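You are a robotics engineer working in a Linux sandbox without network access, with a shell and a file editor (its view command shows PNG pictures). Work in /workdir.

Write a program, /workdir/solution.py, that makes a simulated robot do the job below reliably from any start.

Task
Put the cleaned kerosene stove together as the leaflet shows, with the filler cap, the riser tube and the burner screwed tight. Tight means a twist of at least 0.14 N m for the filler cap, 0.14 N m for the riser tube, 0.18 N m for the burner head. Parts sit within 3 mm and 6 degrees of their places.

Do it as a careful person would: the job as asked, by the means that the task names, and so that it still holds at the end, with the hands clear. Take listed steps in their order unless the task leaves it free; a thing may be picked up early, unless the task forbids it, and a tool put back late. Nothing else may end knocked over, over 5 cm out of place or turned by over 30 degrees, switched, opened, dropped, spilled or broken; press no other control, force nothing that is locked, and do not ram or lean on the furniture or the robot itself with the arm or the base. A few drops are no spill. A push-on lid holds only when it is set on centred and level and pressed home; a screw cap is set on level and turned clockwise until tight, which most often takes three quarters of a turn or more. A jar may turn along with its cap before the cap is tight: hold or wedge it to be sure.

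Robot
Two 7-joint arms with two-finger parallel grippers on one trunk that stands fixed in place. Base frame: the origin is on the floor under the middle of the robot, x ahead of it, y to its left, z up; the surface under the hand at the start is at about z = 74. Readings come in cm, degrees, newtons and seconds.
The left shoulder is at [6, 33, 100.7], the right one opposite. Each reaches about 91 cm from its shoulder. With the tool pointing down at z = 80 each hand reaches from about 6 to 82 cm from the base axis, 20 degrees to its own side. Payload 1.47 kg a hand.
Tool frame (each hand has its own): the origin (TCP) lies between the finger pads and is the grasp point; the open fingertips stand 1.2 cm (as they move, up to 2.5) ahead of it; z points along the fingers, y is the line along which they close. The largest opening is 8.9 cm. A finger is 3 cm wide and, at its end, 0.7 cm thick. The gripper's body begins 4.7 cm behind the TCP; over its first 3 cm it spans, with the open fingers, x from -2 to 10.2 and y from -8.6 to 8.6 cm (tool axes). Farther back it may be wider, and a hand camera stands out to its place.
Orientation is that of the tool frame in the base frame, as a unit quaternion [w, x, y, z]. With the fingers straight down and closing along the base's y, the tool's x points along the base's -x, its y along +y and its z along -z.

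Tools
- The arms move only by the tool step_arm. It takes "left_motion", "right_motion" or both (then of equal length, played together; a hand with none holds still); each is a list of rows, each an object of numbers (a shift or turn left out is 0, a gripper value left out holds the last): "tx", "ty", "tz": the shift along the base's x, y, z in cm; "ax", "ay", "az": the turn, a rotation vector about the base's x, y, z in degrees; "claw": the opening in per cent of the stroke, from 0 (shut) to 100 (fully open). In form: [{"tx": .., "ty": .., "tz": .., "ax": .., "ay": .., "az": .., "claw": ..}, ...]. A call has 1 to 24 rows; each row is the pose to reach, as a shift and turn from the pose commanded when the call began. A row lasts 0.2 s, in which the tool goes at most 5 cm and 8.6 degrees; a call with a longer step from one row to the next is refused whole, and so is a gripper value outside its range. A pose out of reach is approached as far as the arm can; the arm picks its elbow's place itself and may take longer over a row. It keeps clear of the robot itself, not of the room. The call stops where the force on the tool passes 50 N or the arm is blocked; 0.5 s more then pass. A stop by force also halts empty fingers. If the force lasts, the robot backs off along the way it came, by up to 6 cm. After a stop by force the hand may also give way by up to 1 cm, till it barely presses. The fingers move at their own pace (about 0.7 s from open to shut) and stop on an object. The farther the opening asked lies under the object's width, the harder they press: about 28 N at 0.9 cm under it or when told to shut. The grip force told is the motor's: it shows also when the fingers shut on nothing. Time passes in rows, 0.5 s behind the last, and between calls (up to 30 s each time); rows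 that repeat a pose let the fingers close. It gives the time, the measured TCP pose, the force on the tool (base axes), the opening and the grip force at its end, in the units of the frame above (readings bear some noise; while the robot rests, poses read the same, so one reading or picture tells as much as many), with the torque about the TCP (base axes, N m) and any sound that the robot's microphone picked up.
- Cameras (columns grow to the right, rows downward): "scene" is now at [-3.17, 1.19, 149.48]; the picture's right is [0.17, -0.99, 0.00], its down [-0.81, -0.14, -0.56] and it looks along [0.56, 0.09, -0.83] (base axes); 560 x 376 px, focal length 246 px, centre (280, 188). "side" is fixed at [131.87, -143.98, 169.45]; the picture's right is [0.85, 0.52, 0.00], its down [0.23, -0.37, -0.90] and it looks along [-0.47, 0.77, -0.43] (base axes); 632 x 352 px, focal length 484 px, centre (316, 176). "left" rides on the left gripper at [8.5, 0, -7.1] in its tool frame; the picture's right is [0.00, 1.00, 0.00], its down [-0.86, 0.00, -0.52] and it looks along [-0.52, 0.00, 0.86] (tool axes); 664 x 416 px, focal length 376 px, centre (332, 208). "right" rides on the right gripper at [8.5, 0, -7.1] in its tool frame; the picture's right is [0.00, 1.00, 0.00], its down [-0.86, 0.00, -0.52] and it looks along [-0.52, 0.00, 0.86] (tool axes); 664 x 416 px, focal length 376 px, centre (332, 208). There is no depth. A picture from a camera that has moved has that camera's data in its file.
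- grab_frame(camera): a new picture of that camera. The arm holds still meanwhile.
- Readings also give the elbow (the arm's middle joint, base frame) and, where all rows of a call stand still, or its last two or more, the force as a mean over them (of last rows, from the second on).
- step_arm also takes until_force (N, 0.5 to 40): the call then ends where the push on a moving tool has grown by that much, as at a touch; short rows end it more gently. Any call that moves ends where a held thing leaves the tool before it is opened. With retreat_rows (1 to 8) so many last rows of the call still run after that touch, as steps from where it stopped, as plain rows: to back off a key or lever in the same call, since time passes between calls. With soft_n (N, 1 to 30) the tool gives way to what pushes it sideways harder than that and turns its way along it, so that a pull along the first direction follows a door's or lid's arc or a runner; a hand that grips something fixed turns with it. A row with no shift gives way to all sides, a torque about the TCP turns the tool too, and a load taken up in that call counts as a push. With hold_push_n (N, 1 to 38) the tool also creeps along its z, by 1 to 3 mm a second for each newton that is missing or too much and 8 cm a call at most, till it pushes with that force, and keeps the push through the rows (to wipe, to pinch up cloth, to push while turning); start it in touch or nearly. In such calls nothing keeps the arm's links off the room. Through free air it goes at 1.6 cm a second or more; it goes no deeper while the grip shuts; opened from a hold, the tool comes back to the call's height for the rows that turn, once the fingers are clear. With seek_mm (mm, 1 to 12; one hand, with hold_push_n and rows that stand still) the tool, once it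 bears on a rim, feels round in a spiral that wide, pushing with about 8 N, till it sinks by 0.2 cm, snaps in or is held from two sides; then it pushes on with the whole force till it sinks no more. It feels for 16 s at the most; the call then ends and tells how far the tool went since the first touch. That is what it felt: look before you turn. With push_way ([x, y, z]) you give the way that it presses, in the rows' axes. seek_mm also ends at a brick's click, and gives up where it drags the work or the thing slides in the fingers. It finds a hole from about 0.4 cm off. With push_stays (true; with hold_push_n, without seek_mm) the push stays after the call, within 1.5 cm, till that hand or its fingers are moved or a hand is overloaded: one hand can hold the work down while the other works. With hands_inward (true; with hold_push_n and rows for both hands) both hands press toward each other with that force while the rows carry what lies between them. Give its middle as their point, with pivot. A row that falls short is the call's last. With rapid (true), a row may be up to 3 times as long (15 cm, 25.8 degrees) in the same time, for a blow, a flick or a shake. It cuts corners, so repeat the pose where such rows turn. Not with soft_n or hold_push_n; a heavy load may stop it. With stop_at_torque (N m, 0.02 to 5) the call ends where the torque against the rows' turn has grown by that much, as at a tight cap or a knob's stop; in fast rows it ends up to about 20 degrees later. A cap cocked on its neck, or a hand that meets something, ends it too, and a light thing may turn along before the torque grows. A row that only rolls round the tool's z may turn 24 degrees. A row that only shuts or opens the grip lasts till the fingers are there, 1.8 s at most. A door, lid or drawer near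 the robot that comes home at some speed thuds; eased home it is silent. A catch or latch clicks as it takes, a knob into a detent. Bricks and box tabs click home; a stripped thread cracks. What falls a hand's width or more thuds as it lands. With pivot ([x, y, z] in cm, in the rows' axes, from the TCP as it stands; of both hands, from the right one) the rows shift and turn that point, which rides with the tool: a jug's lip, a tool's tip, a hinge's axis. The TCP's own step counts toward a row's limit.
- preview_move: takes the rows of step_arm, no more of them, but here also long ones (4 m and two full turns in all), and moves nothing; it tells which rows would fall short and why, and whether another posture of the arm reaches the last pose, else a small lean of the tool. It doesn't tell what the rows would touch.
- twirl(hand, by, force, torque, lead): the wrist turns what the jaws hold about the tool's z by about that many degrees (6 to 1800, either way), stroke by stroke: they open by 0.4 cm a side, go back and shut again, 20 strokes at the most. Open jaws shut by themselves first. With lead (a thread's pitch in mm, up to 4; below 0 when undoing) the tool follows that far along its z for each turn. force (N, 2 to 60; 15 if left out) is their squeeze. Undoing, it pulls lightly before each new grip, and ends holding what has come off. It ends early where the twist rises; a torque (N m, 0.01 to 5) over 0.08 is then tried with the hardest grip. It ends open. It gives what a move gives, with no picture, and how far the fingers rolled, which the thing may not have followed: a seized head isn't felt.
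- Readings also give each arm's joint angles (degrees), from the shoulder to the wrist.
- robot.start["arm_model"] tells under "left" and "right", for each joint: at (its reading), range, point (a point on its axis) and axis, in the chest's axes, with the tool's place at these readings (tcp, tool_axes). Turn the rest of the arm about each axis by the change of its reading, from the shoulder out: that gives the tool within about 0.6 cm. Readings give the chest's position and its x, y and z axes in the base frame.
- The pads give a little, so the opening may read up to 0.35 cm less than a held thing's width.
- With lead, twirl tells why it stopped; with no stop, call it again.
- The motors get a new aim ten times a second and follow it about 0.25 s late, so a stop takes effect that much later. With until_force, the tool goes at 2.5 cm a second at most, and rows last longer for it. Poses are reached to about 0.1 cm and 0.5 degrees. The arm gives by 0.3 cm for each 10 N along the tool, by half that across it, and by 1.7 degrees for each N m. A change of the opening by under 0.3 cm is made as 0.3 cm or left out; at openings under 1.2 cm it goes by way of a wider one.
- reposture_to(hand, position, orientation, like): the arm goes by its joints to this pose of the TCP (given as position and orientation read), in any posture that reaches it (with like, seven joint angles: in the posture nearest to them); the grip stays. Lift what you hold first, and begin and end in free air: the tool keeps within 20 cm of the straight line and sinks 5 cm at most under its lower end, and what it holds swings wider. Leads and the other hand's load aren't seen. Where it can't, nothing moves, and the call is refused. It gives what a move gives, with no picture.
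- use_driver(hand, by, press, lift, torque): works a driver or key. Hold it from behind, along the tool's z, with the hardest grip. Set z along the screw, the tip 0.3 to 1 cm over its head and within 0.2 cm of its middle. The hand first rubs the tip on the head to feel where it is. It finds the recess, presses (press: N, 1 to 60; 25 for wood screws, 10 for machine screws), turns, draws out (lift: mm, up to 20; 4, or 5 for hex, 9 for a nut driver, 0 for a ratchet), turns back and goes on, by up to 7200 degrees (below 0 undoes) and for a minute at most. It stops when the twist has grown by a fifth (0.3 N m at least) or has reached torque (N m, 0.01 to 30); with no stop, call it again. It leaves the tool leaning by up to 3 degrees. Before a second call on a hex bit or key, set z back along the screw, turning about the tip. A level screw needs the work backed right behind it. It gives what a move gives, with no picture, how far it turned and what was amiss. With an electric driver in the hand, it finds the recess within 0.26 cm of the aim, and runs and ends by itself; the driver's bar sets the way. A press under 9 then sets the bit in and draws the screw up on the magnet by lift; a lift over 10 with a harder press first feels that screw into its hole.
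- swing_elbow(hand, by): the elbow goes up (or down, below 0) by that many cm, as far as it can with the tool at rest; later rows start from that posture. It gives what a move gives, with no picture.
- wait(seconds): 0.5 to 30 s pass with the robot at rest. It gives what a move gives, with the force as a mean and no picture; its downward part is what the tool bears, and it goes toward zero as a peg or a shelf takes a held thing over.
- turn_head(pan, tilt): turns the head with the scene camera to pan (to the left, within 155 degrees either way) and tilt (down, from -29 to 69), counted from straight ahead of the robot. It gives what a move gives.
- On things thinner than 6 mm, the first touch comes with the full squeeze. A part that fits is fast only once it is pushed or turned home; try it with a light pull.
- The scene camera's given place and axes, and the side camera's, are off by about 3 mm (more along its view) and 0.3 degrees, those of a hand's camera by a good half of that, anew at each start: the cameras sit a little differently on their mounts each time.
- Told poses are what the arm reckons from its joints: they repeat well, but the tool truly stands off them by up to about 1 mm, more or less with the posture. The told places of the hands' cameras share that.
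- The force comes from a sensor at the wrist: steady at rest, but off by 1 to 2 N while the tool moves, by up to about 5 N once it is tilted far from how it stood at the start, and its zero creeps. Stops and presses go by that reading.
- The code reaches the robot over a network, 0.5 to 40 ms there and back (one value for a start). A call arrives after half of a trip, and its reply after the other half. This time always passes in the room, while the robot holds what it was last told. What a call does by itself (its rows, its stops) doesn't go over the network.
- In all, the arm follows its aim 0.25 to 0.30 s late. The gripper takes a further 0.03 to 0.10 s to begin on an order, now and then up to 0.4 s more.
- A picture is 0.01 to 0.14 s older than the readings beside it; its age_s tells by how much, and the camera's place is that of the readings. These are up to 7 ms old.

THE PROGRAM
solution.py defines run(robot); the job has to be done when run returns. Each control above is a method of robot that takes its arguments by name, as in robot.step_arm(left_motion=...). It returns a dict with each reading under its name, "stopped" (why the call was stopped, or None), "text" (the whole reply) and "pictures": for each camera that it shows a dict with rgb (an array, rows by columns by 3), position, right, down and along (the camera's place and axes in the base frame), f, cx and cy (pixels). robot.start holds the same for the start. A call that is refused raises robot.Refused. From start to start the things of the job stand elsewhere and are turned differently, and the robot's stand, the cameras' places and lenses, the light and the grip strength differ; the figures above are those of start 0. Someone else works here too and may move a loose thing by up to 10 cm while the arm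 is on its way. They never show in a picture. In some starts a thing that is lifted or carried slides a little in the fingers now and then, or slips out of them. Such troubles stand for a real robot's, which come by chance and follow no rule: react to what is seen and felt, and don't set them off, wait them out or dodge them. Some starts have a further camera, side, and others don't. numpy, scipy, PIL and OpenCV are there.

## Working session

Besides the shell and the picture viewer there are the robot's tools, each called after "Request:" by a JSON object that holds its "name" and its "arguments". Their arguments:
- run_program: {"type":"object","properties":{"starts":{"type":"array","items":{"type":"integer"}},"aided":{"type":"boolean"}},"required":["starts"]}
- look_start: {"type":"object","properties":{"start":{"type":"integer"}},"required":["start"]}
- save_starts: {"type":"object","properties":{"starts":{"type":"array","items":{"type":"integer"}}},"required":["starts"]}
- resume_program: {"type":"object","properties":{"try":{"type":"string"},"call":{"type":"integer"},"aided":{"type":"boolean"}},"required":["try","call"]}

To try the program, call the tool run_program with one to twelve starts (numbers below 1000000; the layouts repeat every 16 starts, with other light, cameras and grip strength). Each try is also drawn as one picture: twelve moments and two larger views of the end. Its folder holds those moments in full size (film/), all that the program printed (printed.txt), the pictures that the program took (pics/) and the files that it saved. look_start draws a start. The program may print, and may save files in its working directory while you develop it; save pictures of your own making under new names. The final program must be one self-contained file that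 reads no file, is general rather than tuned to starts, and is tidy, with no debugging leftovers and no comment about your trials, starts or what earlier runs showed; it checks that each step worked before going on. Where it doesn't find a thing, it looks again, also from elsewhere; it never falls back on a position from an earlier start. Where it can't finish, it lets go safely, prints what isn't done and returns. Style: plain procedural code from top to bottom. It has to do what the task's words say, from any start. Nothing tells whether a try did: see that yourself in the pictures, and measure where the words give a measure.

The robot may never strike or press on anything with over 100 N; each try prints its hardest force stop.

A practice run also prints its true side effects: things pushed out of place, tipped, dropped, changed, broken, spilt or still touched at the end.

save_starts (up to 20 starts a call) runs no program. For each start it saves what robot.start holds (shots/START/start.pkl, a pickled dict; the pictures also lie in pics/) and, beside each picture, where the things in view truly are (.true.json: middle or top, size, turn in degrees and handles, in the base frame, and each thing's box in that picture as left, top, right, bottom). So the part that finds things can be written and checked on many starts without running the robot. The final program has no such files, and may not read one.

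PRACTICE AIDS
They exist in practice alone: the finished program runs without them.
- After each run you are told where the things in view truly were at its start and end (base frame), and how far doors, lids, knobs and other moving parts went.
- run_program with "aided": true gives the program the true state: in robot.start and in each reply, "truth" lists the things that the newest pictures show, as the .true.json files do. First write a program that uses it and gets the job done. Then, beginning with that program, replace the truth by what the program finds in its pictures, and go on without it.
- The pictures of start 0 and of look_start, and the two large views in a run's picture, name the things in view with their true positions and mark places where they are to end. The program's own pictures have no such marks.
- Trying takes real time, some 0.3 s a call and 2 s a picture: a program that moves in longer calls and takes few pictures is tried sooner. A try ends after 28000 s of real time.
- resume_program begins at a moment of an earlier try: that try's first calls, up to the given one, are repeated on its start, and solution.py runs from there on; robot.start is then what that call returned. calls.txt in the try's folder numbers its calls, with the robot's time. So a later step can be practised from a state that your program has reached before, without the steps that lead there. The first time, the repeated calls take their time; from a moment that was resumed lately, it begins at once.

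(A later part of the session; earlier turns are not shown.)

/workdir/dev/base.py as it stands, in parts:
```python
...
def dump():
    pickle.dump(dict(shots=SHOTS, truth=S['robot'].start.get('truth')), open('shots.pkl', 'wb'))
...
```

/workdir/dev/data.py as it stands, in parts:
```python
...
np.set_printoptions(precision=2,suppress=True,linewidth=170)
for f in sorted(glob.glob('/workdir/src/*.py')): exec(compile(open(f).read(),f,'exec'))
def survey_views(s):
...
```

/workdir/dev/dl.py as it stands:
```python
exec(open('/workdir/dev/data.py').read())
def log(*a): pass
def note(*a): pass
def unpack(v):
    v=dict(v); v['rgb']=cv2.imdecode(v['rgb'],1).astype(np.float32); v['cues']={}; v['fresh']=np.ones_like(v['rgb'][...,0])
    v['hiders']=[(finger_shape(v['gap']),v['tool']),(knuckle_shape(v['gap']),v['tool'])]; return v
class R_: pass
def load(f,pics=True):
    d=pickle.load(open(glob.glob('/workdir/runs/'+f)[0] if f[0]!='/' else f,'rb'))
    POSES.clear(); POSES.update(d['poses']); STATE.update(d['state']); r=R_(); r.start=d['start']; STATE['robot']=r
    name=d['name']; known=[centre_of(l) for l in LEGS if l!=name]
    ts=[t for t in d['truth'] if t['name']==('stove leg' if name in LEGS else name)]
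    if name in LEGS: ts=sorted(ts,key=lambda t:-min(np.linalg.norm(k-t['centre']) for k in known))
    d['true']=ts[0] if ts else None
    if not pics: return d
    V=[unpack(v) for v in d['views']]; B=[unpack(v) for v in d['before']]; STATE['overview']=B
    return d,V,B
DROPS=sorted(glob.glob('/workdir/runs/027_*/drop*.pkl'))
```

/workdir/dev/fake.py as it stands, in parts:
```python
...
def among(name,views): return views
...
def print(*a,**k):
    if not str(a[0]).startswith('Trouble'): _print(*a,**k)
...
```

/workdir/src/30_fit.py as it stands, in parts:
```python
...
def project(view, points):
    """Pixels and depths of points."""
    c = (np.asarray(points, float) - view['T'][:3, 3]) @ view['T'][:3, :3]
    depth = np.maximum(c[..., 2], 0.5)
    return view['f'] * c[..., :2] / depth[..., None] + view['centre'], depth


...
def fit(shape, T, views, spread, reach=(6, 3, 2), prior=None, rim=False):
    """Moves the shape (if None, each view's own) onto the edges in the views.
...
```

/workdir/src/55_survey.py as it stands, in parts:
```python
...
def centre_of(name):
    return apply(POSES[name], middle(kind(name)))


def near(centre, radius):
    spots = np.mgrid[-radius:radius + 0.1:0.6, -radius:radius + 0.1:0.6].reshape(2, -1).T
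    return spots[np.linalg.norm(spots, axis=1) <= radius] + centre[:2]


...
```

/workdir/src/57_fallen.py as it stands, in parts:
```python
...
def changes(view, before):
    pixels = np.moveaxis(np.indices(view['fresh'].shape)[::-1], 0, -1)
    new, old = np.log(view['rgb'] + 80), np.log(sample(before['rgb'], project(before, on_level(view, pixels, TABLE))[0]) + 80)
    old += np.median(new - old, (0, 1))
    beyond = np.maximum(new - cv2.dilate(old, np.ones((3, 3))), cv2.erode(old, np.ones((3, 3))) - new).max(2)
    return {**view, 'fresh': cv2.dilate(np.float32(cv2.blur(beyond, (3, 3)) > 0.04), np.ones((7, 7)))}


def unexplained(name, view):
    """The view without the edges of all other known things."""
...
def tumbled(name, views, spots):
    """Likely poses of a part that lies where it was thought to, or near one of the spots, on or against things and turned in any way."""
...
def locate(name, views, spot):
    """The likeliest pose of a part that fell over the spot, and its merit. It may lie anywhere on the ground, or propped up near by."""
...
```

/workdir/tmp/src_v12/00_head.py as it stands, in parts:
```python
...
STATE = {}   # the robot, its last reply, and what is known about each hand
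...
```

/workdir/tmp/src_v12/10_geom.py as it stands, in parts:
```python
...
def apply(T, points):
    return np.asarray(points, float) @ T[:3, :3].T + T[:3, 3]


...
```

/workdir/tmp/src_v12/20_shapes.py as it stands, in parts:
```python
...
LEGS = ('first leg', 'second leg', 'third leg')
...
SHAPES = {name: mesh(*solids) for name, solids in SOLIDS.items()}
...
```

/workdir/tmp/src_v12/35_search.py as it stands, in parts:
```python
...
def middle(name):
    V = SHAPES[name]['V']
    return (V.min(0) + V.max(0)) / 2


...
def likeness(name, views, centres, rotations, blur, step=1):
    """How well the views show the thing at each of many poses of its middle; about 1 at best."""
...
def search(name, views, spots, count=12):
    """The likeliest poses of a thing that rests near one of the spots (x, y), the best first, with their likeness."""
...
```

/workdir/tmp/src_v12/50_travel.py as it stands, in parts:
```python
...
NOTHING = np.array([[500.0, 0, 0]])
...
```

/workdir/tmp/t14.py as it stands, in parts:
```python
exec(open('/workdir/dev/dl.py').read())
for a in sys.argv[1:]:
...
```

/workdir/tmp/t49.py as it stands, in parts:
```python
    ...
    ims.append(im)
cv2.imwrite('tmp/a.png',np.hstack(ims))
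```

```bash
cd /workdir && export OMP_NUM_THREADS=1 && sed -n 1380,1422p runs/039_start1/log.txt | cut -c1-180; cat dev/vz.py; cat > tmp/u1.py <<'E'
exec(open('/workdir/dev/dl.py').read())
d,V,B=load(sys.argv[1])
name=d['name']; t=d['true']; print(name,t,d['spot'],[x[:3,3] for x in d['fallen'][0]],d['fallen'][1])
ims=[]
V2=V[:2]+[changes(v,b) for v,b in zip(V[2:10],B)]+V[10:]
for v in V2[:10]:
    u=unexplained(name,v)
    im=v['rgb']*(0.45+0.55*u['fresh'][...,None])
    im=(255*(np.clip(im,0,255)/255)**0.7).astype(np.uint8).copy()
    p=project(v,t['centre'])[0]
    cv2.circle(im,tuple(int(x) for x in p),14,(255,0,0),1)
    ims.append(im)
rows=[np.hstack(ims[i:i+3]+[ims[0]*0]*(3-len(ims[i:i+3]))) for i in range(0,len(ims),3)]
cv2.imwrite('tmp/a.png',np.vstack(rows)[...,::-1])
E
python3 tmp/u1.py 039_start1/drop0946.pkl
```

```text
909 step l  p[45.02 22.44 96.  ] f[0.3 0.3 0.2] m[-0.02  0.04  0.04] g3.47/0 
910 look left
  last look 0.61 [-0.03 -0.01 -0.13] 0.2
911 step l  p[44.97 22.33 94.39] f[ 0.   0.4 -0.1] m[-0.03  0.    0.05] g2.48/0 
912 step l {'until_force': 4} p[45.06 22.32 90.87] f[0.4 0.5 0.2] m[-0.05  0.06  0.03] g2.48/0 
913 step l  p[45.03 22.31 90.89] f[0.  0.6 0.1] m[-0.08  0.11  0.03] g0.48/27 
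took third leg True 0.48 0.48 [ 0.03  0.03 -0.02]
914 step l  p[44.99 22.49 96.92] f[ 0.1 -0.1 -0.5] m[0.04 0.01 0.03] g0.48/27 
915 step l  p[44.97 22.49 99.98] f[ 0.5  0.3 -0.8] m[-0.02  0.07  0.04] g0.48/27 
916 repo l  p[ 30.65  13.23 102.64] f[ 0.3 -0.2 -0.9] m[0.05 0.04 0.03] g0.48/27 
917 repo l  p[ 34.31   2.37 103.91] f[-0.5 -2.  -2.7] m[ 0.22 -0.06  0.05] g0.00/23 stopped (left hand): the held thing left the tool; the commanded pose is now the measured 
     TEXT ['heard: thud', 'stopped (left hand): the held thing left the tool; the commanded pose is now the measured one']
TROUBLE the third leg slipped out of the fingers
918 repo l  p[ 37.35  14.83 104.63] f[ 0.4  0.3 -0.3] m[-0.01  0.05  0.03] g0.00/23 
919 step l  p[ 37.35  14.82 104.63] f[ 0.2  0.3 -0.4] m[-0.03  0.02  0.04] g8.87/0 
920 look left
921 repo l  p[ 44.59   0.69 104.57] f[-0.2  0.1 -0.3] m[ 0.03 -0.01  0.03] g8.87/0 
922 look left
923 repo l  p[ 48.    38.39 108.49] f[0.3 0.7 0.1] m[-0.06  0.05  0.02] g8.87/0 
924 look left
925 repo l  p[ 45.68  25.92 107.48] f[-0.2  0.7 -0.1] m[-0.07 -0.03  0.03] g8.87/0 
926 step l  p[ 45.67  25.93 107.48] f[ 0.1  0.4 -0.1] m[-0.04  0.01  0.03] g6.49/0 
927 look left
928 repo l  p[ 47.01  13.22 108.32] f[0.6 0.1 0.1] m[0.02 0.08 0.07] g6.49/0 
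929 step l  p[ 47.01  13.23 108.32] f[0.2 0.3 0. ] m[-0.01  0.03  0.05] g3.94/0 
930 look left
931 repo l  p[ 49.82  23.95 107.35] f[ 0.   0.4 -0.4] m[-0.03  0.01  0.05] g3.94/0 
932 step l  p[ 49.82  23.89 107.36] f[0.1 0.3 0. ] m[-0.01  0.01  0.03] g8.84/0 
933 look left
934 repo l  p[ 24.02  51.95 112.04] f[ 0.2  0.1 -0.3] m[0.02 0.03 0.03] g8.84/0 
935 repo r  p[ 44.12 -29.28 108.74] f[-0.8 -0.7  0. ] m[ 0.06 -0.09 -0.02] g1.39/0 
936 step r  p[ 44.1  -29.37 108.75] f[-0.9 -0.7  0. ] m[ 0.05 -0.09 -0.01] g8.84/0 
937 look right
938 repo r  p[ 43.51 -17.88 107.54] f[-1.  -0.7  0.4] m[ 0.06 -0.1   0.05] g8.84/0 
939 step r  p[ 43.51 -17.89 107.54] f[-1.  -0.8  0.3] m[ 0.06 -0.1   0.05] g6.43/0 
940 look right
941 repo r  p[ 45.04  -5.25 108.35] f[-0.9 -0.7  0.2] m[ 0.07 -0.09  0.07] g6.43/0 
942 step r  p[ 45.04  -5.25 108.34] f[-0.9 -0.7  0.2] m[ 0.07 -0.09  0.06] g4.05/0 
943 look right
944 repo r  p[ 47.79  -8.01 107.52] f[-0.7 -0.7  0.1] m[ 0.05 -0.07  0.  ] g4.05/0 
945 step r  p[ 47.78  -8.01 107.52] f[-0.6 -0.7  0.2] m[ 0.06 -0.07  0.  ] g8.87/0 
946 look right
   guess True [14.97 56.12 76.3 ] [ 0.54 -0.84  0.01] 0.07 0.23
import pickle, numpy as np, cv2, sys
def load(run):
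    import glob
    f=glob.glob(f'/workdir/runs/{int(run):03d}_*/**/shots.pkl',recursive=True)[0]
    return pickle.load(open(f,'rb'))
def proj(pic,P):
    d=np.asarray(P,float)-pic['position']; z=d@pic['along']
    return np.stack([pic['cx']+pic['f']*(d@pic['right'])/z,pic['cy']+pic['f']*(d@pic['down'])/z],-1)
def sheet(ims,cols,out,labels=None):
    h=max(i.shape[0] for i in ims); w=max(i.shape[1] for i in ims)
    W=np.zeros((h*((len(ims)+cols-1)//cols),w*cols,3),np.uint8)
    for k,im in enumerate(ims):
        im=np.ascontiguousarray(im).copy()
        if labels: cv2.putText(im,str(labels[k]),(3,14),0,0.5,(255,255,0),1)
        W[(k//cols)*h:(k//cols)*h+im.shape[0],(k%cols)*w:(k%cols)*w+im.shape[1]]=im
    cv2.imwrite(out,W[...,::-1])
def crop(pic,c,half,scale,gamma=1.0):
    u=proj(pic,c)
    M=np.array([[-scale,0,scale*(u[0]+half)],[0,-scale,scale*(u[1]+half)]])
    im=cv2.warpAffine(pic['rgb'],M,(int(2*half*scale),int(2*half*scale)),flags=cv2.INTER_CUBIC)
    return (255*(im/255.)**gamma).astype(np.uint8),M
third leg {'name': 'stove leg', 'centre': [44.2, 11.0, 74.2], 'size': [4.5, 0.5, 19.1], 'yaw': 107.0, 'tilt': 90, 'foot_top_z': [74.0, 74.5]} [33.82  4.17 88.26] [array([45.1 , 21.87, 74.95])] [[-0.21 -0.98  0.   34.16]
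 [ 0.98 -0.21 -0.01  2.54]
 [ 0.01  0.    1.   87.85]
 [ 0.    0.    0.    1.  ]]
```

View /workdir/tmp/a.png

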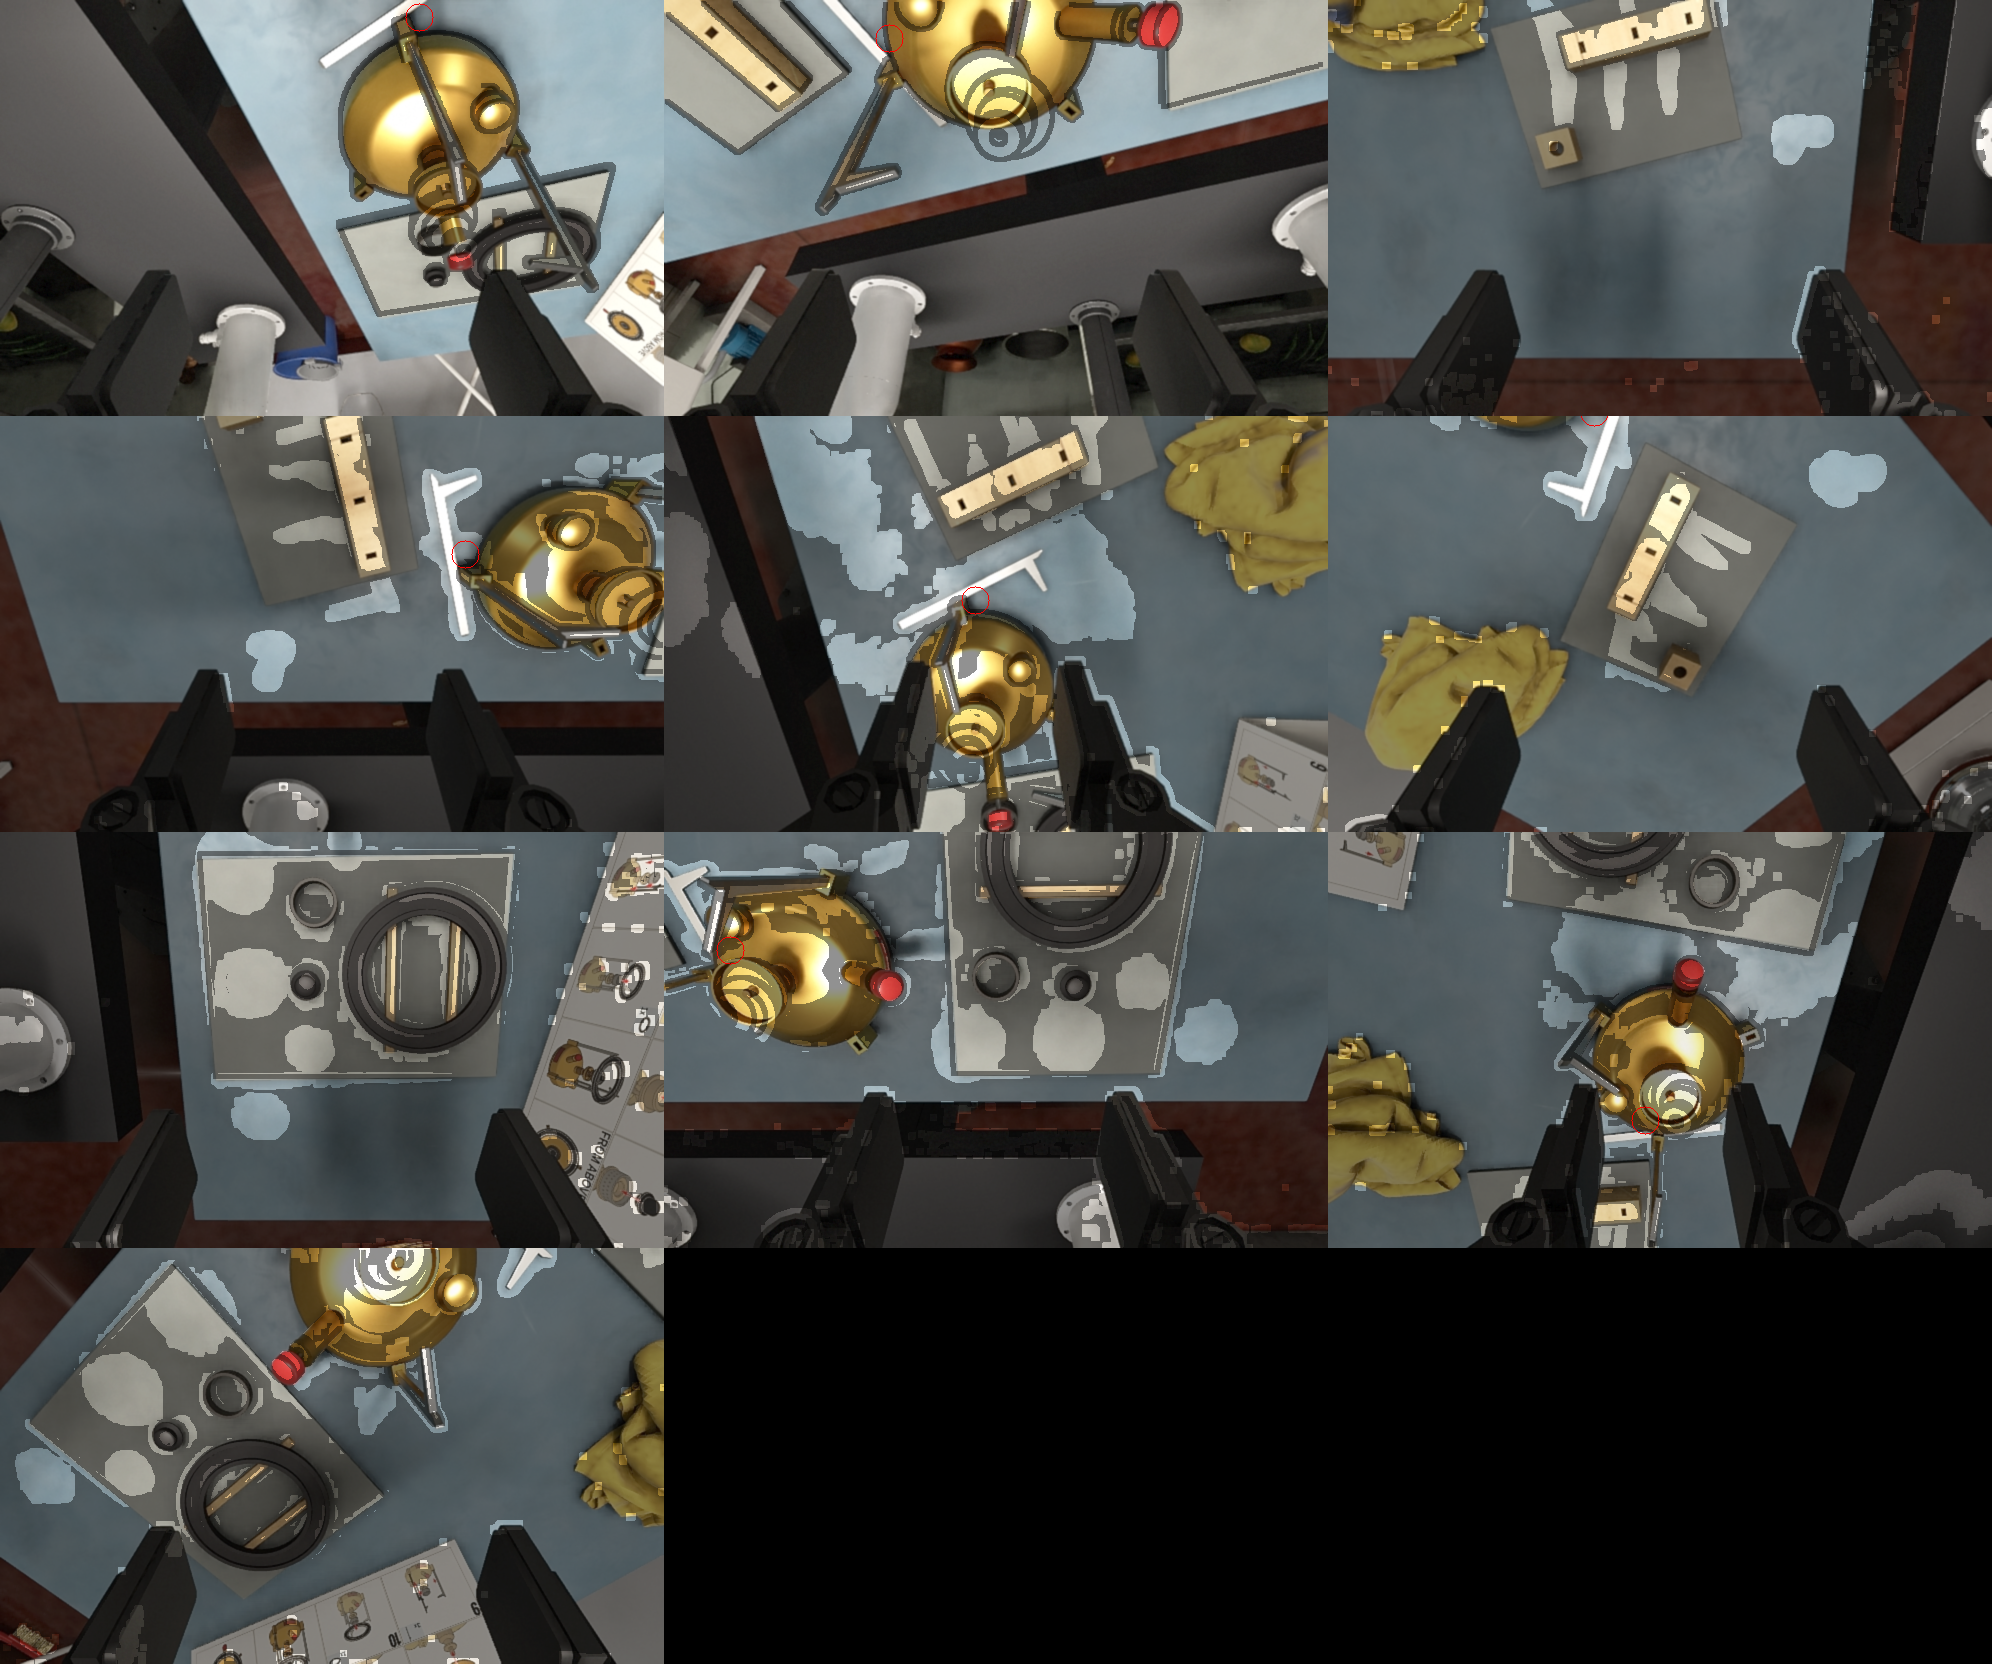

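```bash
cd /workdir && export OMP_NUM_THREADS=1 && cat > tmp/u2.py <<'E'
exec(open('/workdir/dev/dl.py').read())
d,V,B=load(sys.argv[1])
name=d['name']; t=d['true']; print(name,t)
V2=V[:2]+[changes(v,b) for v,b in zip(V[2:10],B)]+V[10:]
U=[unexplained(name,v) for v in V2]
c=np.array(t['centre'])
for label in ('as is','no brass'):
    if label=='no brass':
        _b=brass
        def brass(rgb):
            r, g, b = np.moveaxis(rgb, -1, 0)
            return np.clip(np.minimum(((r - b) / (r + b + 10) - 0.12) / 0.15, ((g - b) / (np.abs(r - b) + 5) - 0.2) / 0.2),0,1)
        for u in U: u['cues']={}
    if t['tilt']==90: found=[T for T,_ in search('leg',U,near(c,2))[:3]]
    else: found=tumbled(name,U,near(c,3))[:5]
    for T in found:
        T,s=fit(SHAPES['leg'],T,among(name,U),[0.4]*3+[6]*3,(6,3,2))
        print(label,apply(T,middle('leg')),T[:3,2],T[:3,0],round(s,2),[round(likeness('leg',U,apply(T,middle('leg'))[None],T[None,:3,:3],b)[0],2) for b in (1,3,6)])
E
python3 tmp/u2.py 039_start1/drop0946.pkl; python3 tmp/u2.py 039_start8/drop0874.pkl;  python3 tmp/u1.py 039_start8/drop0874.pkl
```

```text
third leg {'name': 'stove leg', 'centre': [44.2, 11.0, 74.2], 'size': [4.5, 0.5, 19.1], 'yaw': 107.0, 'tilt': 90, 'foot_top_z': [74.0, 74.5]}
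as is [44.09 10.87 74.53] [ 0.95  0.3  -0.01] [ 0.3  -0.95  0.08] 0.42 [np.float64(0.33), np.float64(0.33), np.float64(0.41)]
as is [44.37 13.62 76.87] [0.95 0.29 0.1 ] [-0.13  0.09  0.99] 0.24 [np.float64(0.21), np.float64(0.29), np.float64(0.4)]
as is [44.09 13.54 76.9 ] [-0.95 -0.3  -0.05] [-0.1   0.15  0.98] 0.21 [np.float64(0.14), np.float64(0.25), np.float64(0.39)]
no brass [44.09 10.87 74.52] [ 0.95  0.3  -0.01] [ 0.3  -0.95  0.08] 0.42 [np.float64(0.51), np.float64(0.51), np.float64(0.53)]
no brass [44.26 12.64 76.28] [ 0.96  0.29 -0.03] [ 0.05 -0.07  1.  ] 0.32 [np.float64(0.4), np.float64(0.43), np.float64(0.5)]
no brass [43.51 12.71 76.1 ] [-0.96 -0.28  0.  ] [-0.01  0.04  1.  ] 0.27 [np.float64(0.31), np.float64(0.4), np.float64(0.5)]
first leg {'name': 'stove leg', 'centre': [40.5, 35.3, 77.6], 'size': [4.5, 0.5, 19.1], 'yaw': 35.0, 'tilt': 105, 'foot_top_z': [74.8, 80.3]}
as is [37.83 39.89 73.34] [-0.58  0.61 -0.54] [-0.3  -0.78 -0.55] 0.13 [np.float64(0.34), np.float64(0.44), np.float64(0.54)]
as is [38.48 39.77 73.3 ] [ 0.59 -0.61  0.53] [-0.06 -0.69 -0.72] 0.14 [np.float64(0.38), np.float64(0.44), np.float64(0.53)]
as is [41.14 34.48 78.87] [-0.56  0.79 -0.25] [-0.81 -0.46  0.37] 0.29 [np.float64(0.35), np.float64(0.32), np.float64(0.33)]
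as is [40.23 38.34 74.96] [-0.61  0.62 -0.49] [-0.01 -0.63 -0.78] 0.16 [np.float64(0.31), np.float64(0.4), np.float64(0.5)]
as is [39.77 40.53 73.13] [ 0.54 -0.66  0.53] [ 0.42 -0.34 -0.84] 0.11 [np.float64(0.35), np.float64(0.46), np.float64(0.57)]
no brass [40.48 35.24 77.8 ] [-0.56  0.79 -0.26] [-0.82 -0.57  0.05] 0.38 [np.float64(0.43), np.float64(0.4), np.float64(0.42)]
no brass [41.46 37.31 76.1 ] [-0.57  0.49 -0.66] [ 0.19 -0.71 -0.68] 0.11 [np.float64(0.34), np.float64(0.46), np.float64(0.58)]
no brass [41.15 34.48 78.9 ] [-0.56  0.79 -0.25] [-0.8  -0.45  0.39] 0.28 [np.float64(0.37), np.float64(0.35), np.float64(0.35)]
no brass [41.4  34.96 76.27] [-0.53  0.77 -0.35] [-0.49 -0.61 -0.62] 0.19 [np.float64(0.35), np.float64(0.4), np.float64(0.45)]
no brass [39.58 39.7  74.19] [-0.58  0.69 -0.43] [ 0.06 -0.49 -0.87] 0.14 [np.float64(0.34), np.float64(0.44), np.float64(0.55)]
first leg {'name': 'stove leg', 'centre': [40.5, 35.3, 77.6], 'size': [4.5, 0.5, 19.1], 'yaw': 35.0, 'tilt': 105, 'foot_top_z': [74.8, 80.3]} [44.7  29.36 84.19] [array([51.05, 32.62, 74.96])] [[-0.08 -1.   -0.   44.87]
 [ 1.   -0.08  0.01 27.5 ]
 [-0.01 -0.    1.   89.93]
 [ 0.    0.    0.    1.  ]]
```

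View /workdir/tmp/a.png

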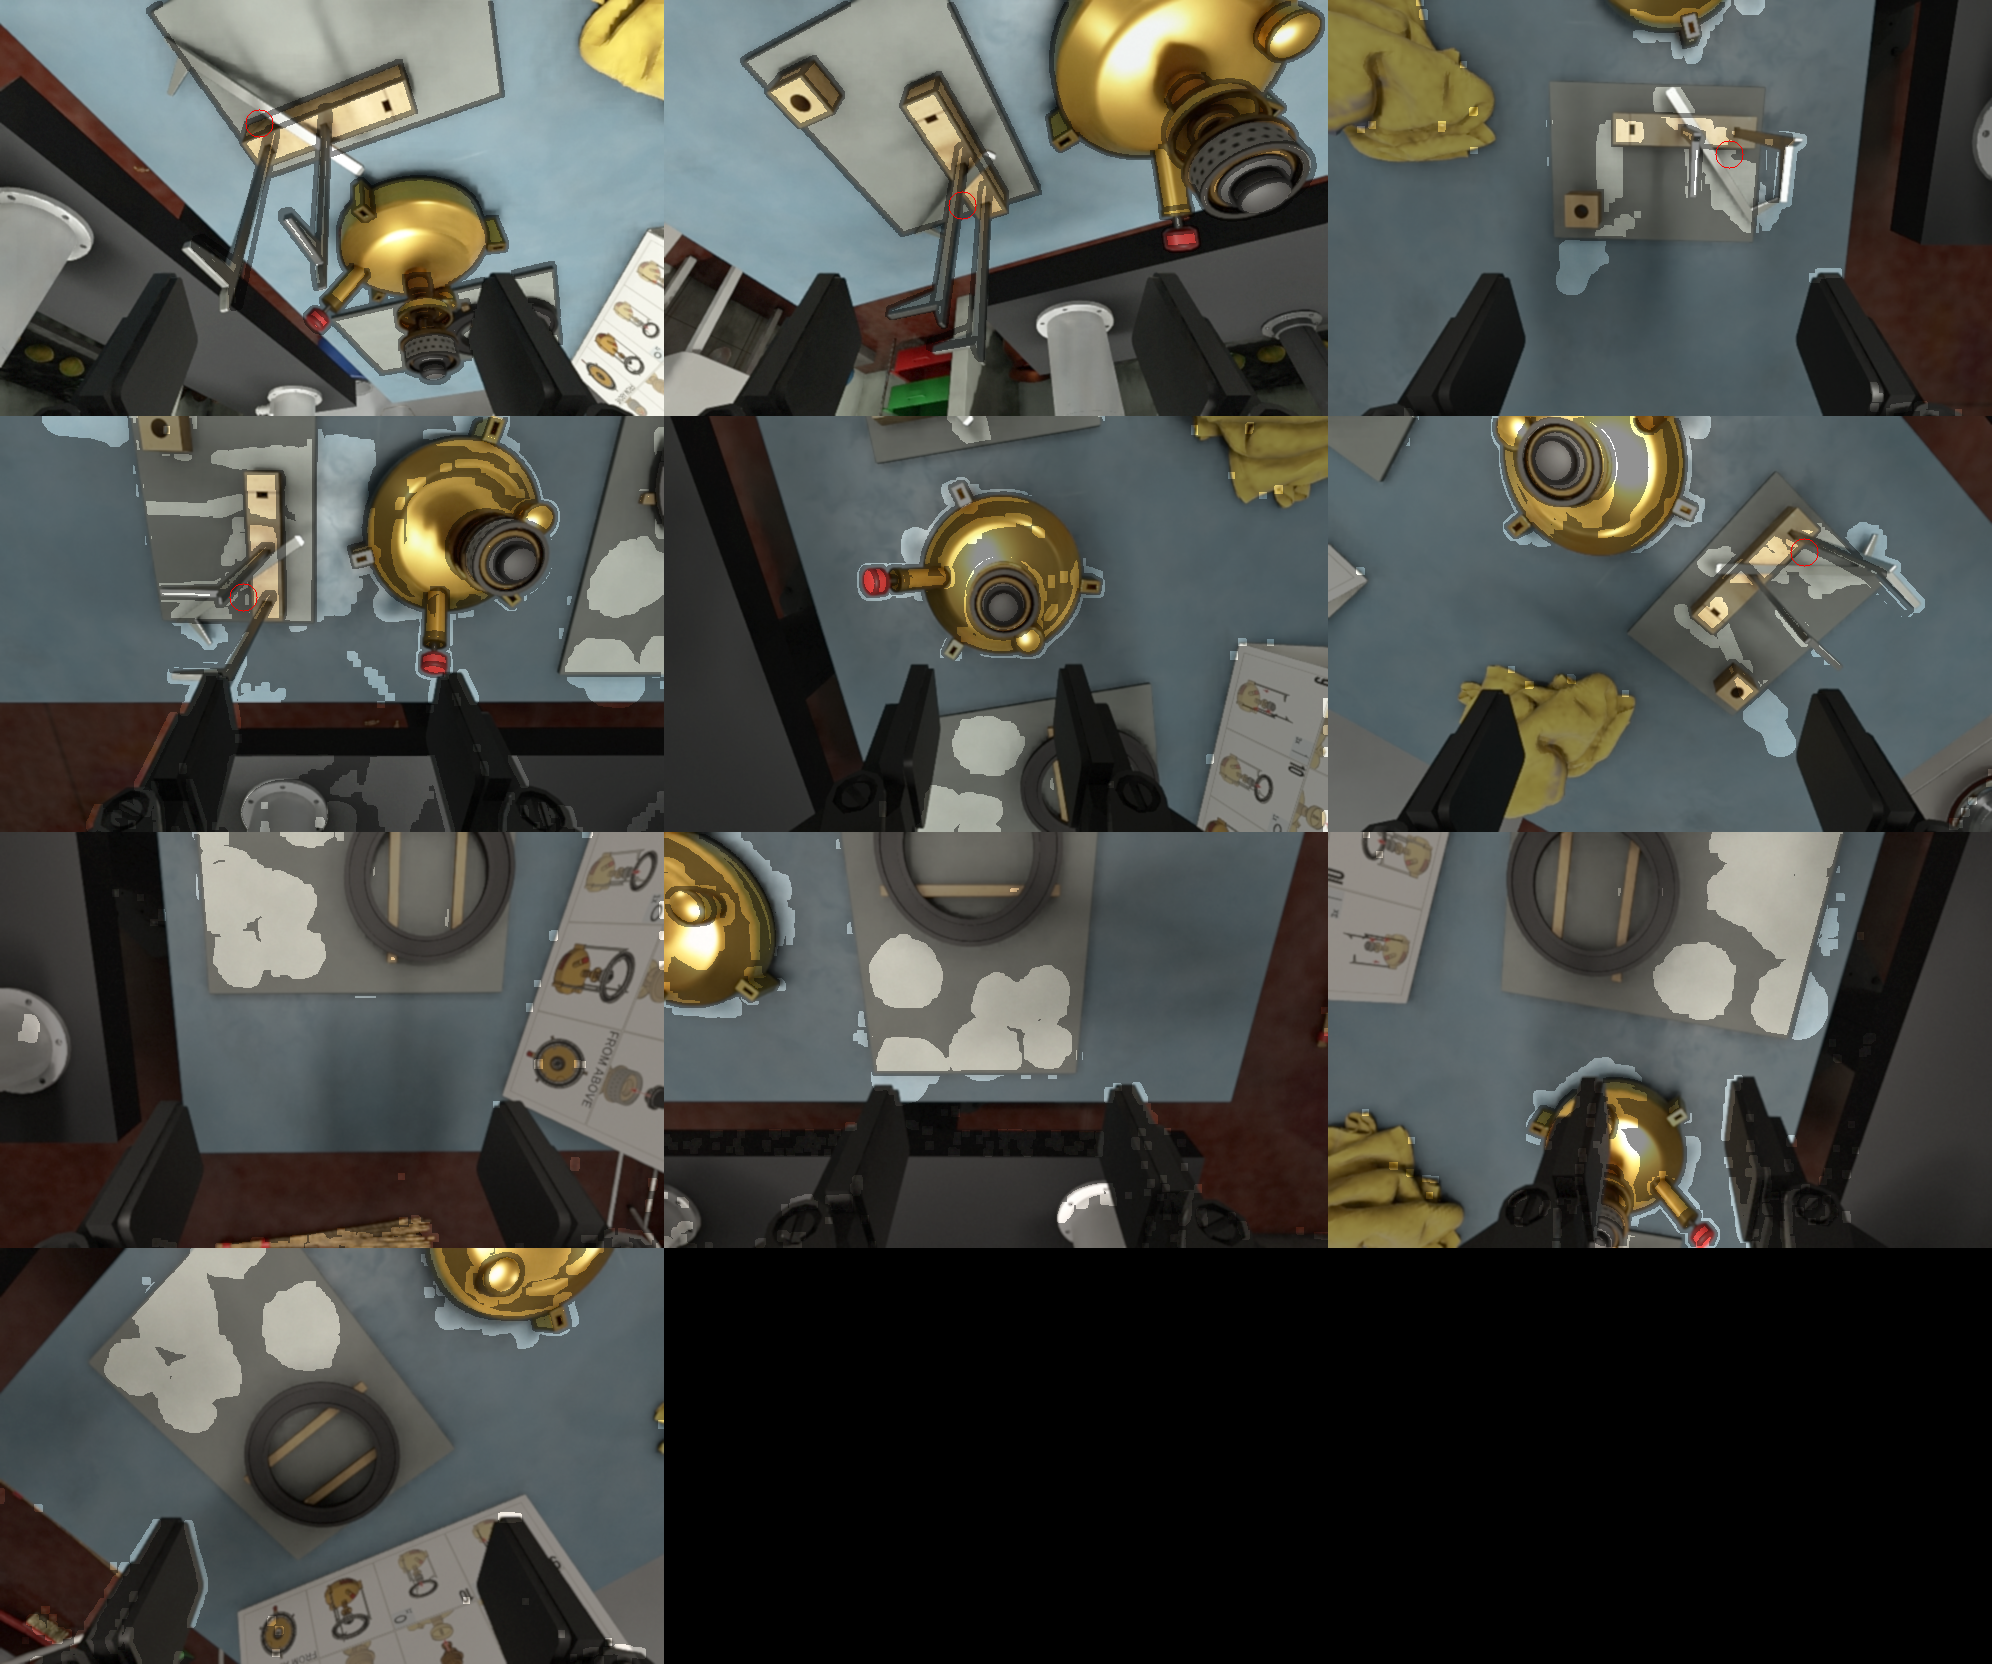

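```bash
cd /workdir && export OMP_NUM_THREADS=1 && cat > tmp/u3.py <<'E'
exec(open('/workdir/dev/dl.py').read())
seen=set(); out=[]
for f in sorted(glob.glob('/workdir/runs/*/drop*.pkl')):
    try: d=load(f,False)
    except Exception as e: print(f,e); continue
    if d['name'] in LEGS and d['true'] and len(d['views'])==10:
        key=(f.split('/')[3],tuple(np.round(d['true']['centre'])))
        if key in seen: continue
        seen.add(key); out.append(f); print(f[14:],d['name'],d['true']['centre'],d['true']['tilt'],d['spot'].round(0))
pickle.dump(out,open('tmp/legcases.pkl','wb'))
E
python3 tmp/u3.py
```

```text
027_start48/drop0599.pkl first leg [66.7, 18.1, 74.2] 90 [55. 19. 94.]
027_start48/drop0664.pkl second leg [47.9, 24.0, 74.8] 86 [42. 20. 96.]
027_start48/drop0795.pkl third leg [43.4, 1.1, 74.2] 90 [52.  4. 94.]
027_start50/drop0631.pkl first leg [48.8, 30.7, 84.3] 2 [48. 31. 90.]
027_start52/drop1145.pkl first leg [45.4, 34.9, 84.3] 3 [45. 35. 90.]
027_start52/drop1318.pkl third leg [55.8, 31.5, 74.2] 90 [41. 22. 94.]
027_start53/drop0520.pkl second leg [60.7, 7.1, 74.7] 78 [60. 15. 94.]
027_start53/drop0597.pkl third leg [52.3, 25.1, 74.2] 90 [45. 19. 93.]
027_start55/drop0846.pkl first leg [59.2, 35.6, 84.3] 3 [59. 35. 90.]
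027_start56/drop0542.pkl first leg [44.9, 35.4, 77.7] 107 [ 44.  28. 100.]
027_start56/drop0660.pkl second leg [62.7, 20.4, 74.7] 78 [54. 23. 98.]
027_start61/drop0706.pkl first leg [29.0, 17.0, 74.8] 86 [ 33.  12. 104.]Traceback (most recent call last):
  File "/workdir/tmp/u3.py", line 9, in <module>
    seen.add(key); out.append(f); print(f[14:],d['name'],d['true']['centre'],d['true']['tilt'],d['spot'].round(0))
                                                                                               ~^^^^^^^^
KeyError: 'spot'
```

```bash
cd /workdir && export OMP_NUM_THREADS=1 && sed -i "s/d\['spot'\].round(0)/np.round(d.get('spot',0))/; s/if d\['name'\] in LEGS and d\['true'\] and len(d\['views'\])==10:/if d['name'] in LEGS and d['true'] and len(d['views'])==10 and d['true']['tilt']>10:/" tmp/u3.py && python3 tmp/u3.py; ls tmp/t[3468].py; cat tmp/t4.py
```

```text
027_start48/drop0599.pkl first leg [66.7, 18.1, 74.2] 90 [55. 19. 94.]
027_start48/drop0664.pkl second leg [47.9, 24.0, 74.8] 86 [42. 20. 96.]
027_start48/drop0795.pkl third leg [43.4, 1.1, 74.2] 90 [52.  4. 94.]
027_start52/drop1318.pkl third leg [55.8, 31.5, 74.2] 90 [41. 22. 94.]
027_start53/drop0520.pkl second leg [60.7, 7.1, 74.7] 78 [60. 15. 94.]
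027_start53/drop0597.pkl third leg [52.3, 25.1, 74.2] 90 [45. 19. 93.]
027_start56/drop0542.pkl first leg [44.9, 35.4, 77.7] 107 [ 44.  28. 100.]
027_start56/drop0660.pkl second leg [62.7, 20.4, 74.7] 78 [54. 23. 98.]
027_start61/drop0706.pkl first leg [29.0, 17.0, 74.8] 86 [ 33.  12. 104.]
030_start48/drop0073.pkl first leg [62.4, 20.2, 74.7] 78 0
030_start48/drop0147.pkl second leg [44.6, 25.7, 76.8] 73 0
030_start48/drop0245.pkl third leg [36.8, 0.5, 75.7] 99 0
030_start50/drop0075.pkl first leg [39.3, 24.1, 75.3] 94 0
030_start50/drop0139.pkl second leg [61.9, 16.5, 74.7] 79 0
030_start50/drop0195.pkl second leg [63.1, 16.2, 74.2] 90 0
030_start50/drop0325.pkl third leg [50.9, 20.3, 75.1] 96 0
030_start52/drop0132.pkl second leg [50.5, 3.9, 74.7] 87 0
030_start52/drop0248.pkl third leg [49.0, 27.4, 74.7] 78 0
030_start53/drop0077.pkl first leg [55.8, 27.8, 75.0] 90 0
030_start53/drop0145.pkl second leg [62.9, 7.2, 74.2] 90 0
030_start56/drop0070.pkl first leg [41.4, 22.6, 74.6] 93 0
030_start56/drop0161.pkl second leg [55.8, 50.6, 75.0] 81 0
030_start56/drop0251.pkl third leg [42.7, 33.3, 78.0] 90 0
030_start61/drop0077.pkl first leg [33.1, 4.4, 74.2] 90 0
030_start61/drop0139.pkl second leg [22.3, -55.6, 108.3] 77 0
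030_start61/drop0177.pkl second leg [49.0, -17.5, 76.8] 90 0
032_start129/drop0670.pkl second leg [17.1, 6.7, 4.8] 90 [43.  9. 89.]
032_start133/drop0297.pkl first leg [46.3, 4.9, 78.4] 66 [52.  8. 91.]
032_start139/drop0666.pkl second leg [40.0, 1.8, 74.4] 88 [43. 10. 89.]
039_start1/drop0793.pkl second leg [54.3, 17.6, 74.7] 78 [47. 15. 84.]
039_start1/drop0846.pkl second leg [55.3, 17.6, 74.7] 78 [62. 21. 75.]
039_start1/drop0946.pkl third leg [44.2, 11.0, 74.2] 90 [34.  4. 88.]
039_start14/drop1166.pkl second leg [49.4, 28.1, 75.0] 90 [41. 28. 84.]
039_start14/drop1212.pkl second leg [49.5, 27.2, 75.1] 86 [49. 26. 75.]
039_start196/drop0904.pkl second leg [59.1, 26.4, 76.1] 85 [50. 24. 84.]
039_start2/drop0849.pkl first leg [40.2, 29.8, 76.7] 87 [42. 23. 84.]
039_start8/drop0874.pkl first leg [40.5, 35.3, 77.6] 105 [45. 29. 84.]
039_start9/drop0842.pkl first leg [48.9, 35.3, 76.8] 88 [48. 31. 84.]
tmp/t3.py
tmp/t4.py
tmp/t6.py
tmp/t8.py
exec(open('/workdir/dev/dl.py').read())
d=load('027_start48/drop0*.pkl',False)
R=pickle.load(open(glob.glob('runs/029*/rec.pkl')[0],'rb')); h='right'; out=[]
for a,b,r,c in R:
    S=np.linspace(0,1,21); Ts=[forward(h,a+s*(b-a))[0] for s in S]; g=[T[2,:3] for T in Ts]
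    sl=[between(Ts[0],Ts[-1],s)[2,:3] for s in S]
    out.append((r=='ok',np.abs(b-c).max()>20 and r=='ok',a[5]*b[5]<0,angle(g[0],g[-1]),max(angle(g[0],x) for x in g),max(angle(g[0],x)+angle(x,g[-1]) for x in g)-angle(g[0],g[-1]),max(angle(x,y) for x,y in zip(g,sl)),max(min(angle(x,g[0]),angle(x,g[-1])) for x in g), angle(Ts[0][:3,2],-Z),angle(Ts[-1][:3,2],-Z),a[5],b[5]))
o=np.array(out,float); np.save('tmp/o.npy',o); print(len(o),'ok',o[:,0].sum(),'other posture',o[:,1].sum(),'sign',o[:,2].sum(), 'sign ok as asked',(o[:,2]*o[:,0]*(1-o[:,1])).sum())
good=(o[:,0]>0)&(o[:,1]==0)
for k,n in ((3,'end'),(4,'maxtilt'),(5,'detour'),(6,'slerp')):
    print(n,'good pct',np.percentile(o[good,k],[50,90,97,100]).round(),'bad',np.percentile(o[~good,k],[0,3,10,30,50]).round())
print(o[~good][np.argsort(o[~good,5])][:22].round().astype(int))
print('-----')
for (a,b,r,c),x in list(zip(R,o))[27:]:
    if r!='ok' or min(a[5],b[5])<3: print(r,a.round().astype(int),b.round().astype(int),x[[3,5,8,9]].round().astype(int),forward(h,b)[0][:3,3].round().astype(int))
```

```bash
cd /workdir && export OMP_NUM_THREADS=1 && cp -r src tmp/src_v13 && sed -i "s#glob.glob('/workdir/src/\*.py')#glob.glob(__import__('os').environ.get('SRC','/workdir/src')+'/*.py')#" dev/data.py && cat > dev/legtest.py <<'E'
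exec(open('/workdir/dev/dl.py').read())
cases=pickle.load(open('/workdir/tmp/legcases.pkl','rb'))
if len(sys.argv)>1: cases=[c for c in cases if any(a in c for a in sys.argv[1:])] if not sys.argv[1].startswith('%') else cases[int(sys.argv[1][1])::2]
G=[]
def log(*a):
    if a[0]=='   guess': G.append(a[1:])
for f in cases:
    d,V,B=load(f); name=d['name']; t=d['true']; c=np.array(t['centre'])
    if not 70<c[2]<95: continue
    STATE.setdefault('clutter',NOTHING)
    spot=d.get('spot',centre_of(name)); G.clear(); t0=time.time()
    V2=V[:2]+[changes(v,b) for v,b in zip(V[2:10],B)]
    T,m=locate(name,V2,spot)
    e=np.linalg.norm(apply(T,middle('leg'))-c)
    ms=[(np.linalg.norm(g[1]-c),np.sqrt(g[3]*max(g[4],0))) for g in G]
    print(f[14:],'tilt',t['tilt'],'err %.1f merit %.2f'%(e,m),'OK ' if e<1.2 else 'near' if e<6 else 'BAD','true %.2f far %.2f'%(max([x[1] for x in ms if x[0]<1.2],default=0),max([x[1] for x in ms if x[0]>6],default=0)),'%ds'%(time.time()-t0),flush=True)
E
(SRC=/workdir/tmp/src_v13 python3 dev/legtest.py > tmp/leg_base.txt 2>&1 &) ; sleep 100; cat tmp/leg_base.txt
```

```text
027_start48/drop0599.pkl tilt 90 err 0.2 merit 0.63 OK  true 0.61 far 0.00 47s
027_start48/drop0664.pkl tilt 86 err 0.1 merit 0.67 OK  true 0.64 far 0.00 50s
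```

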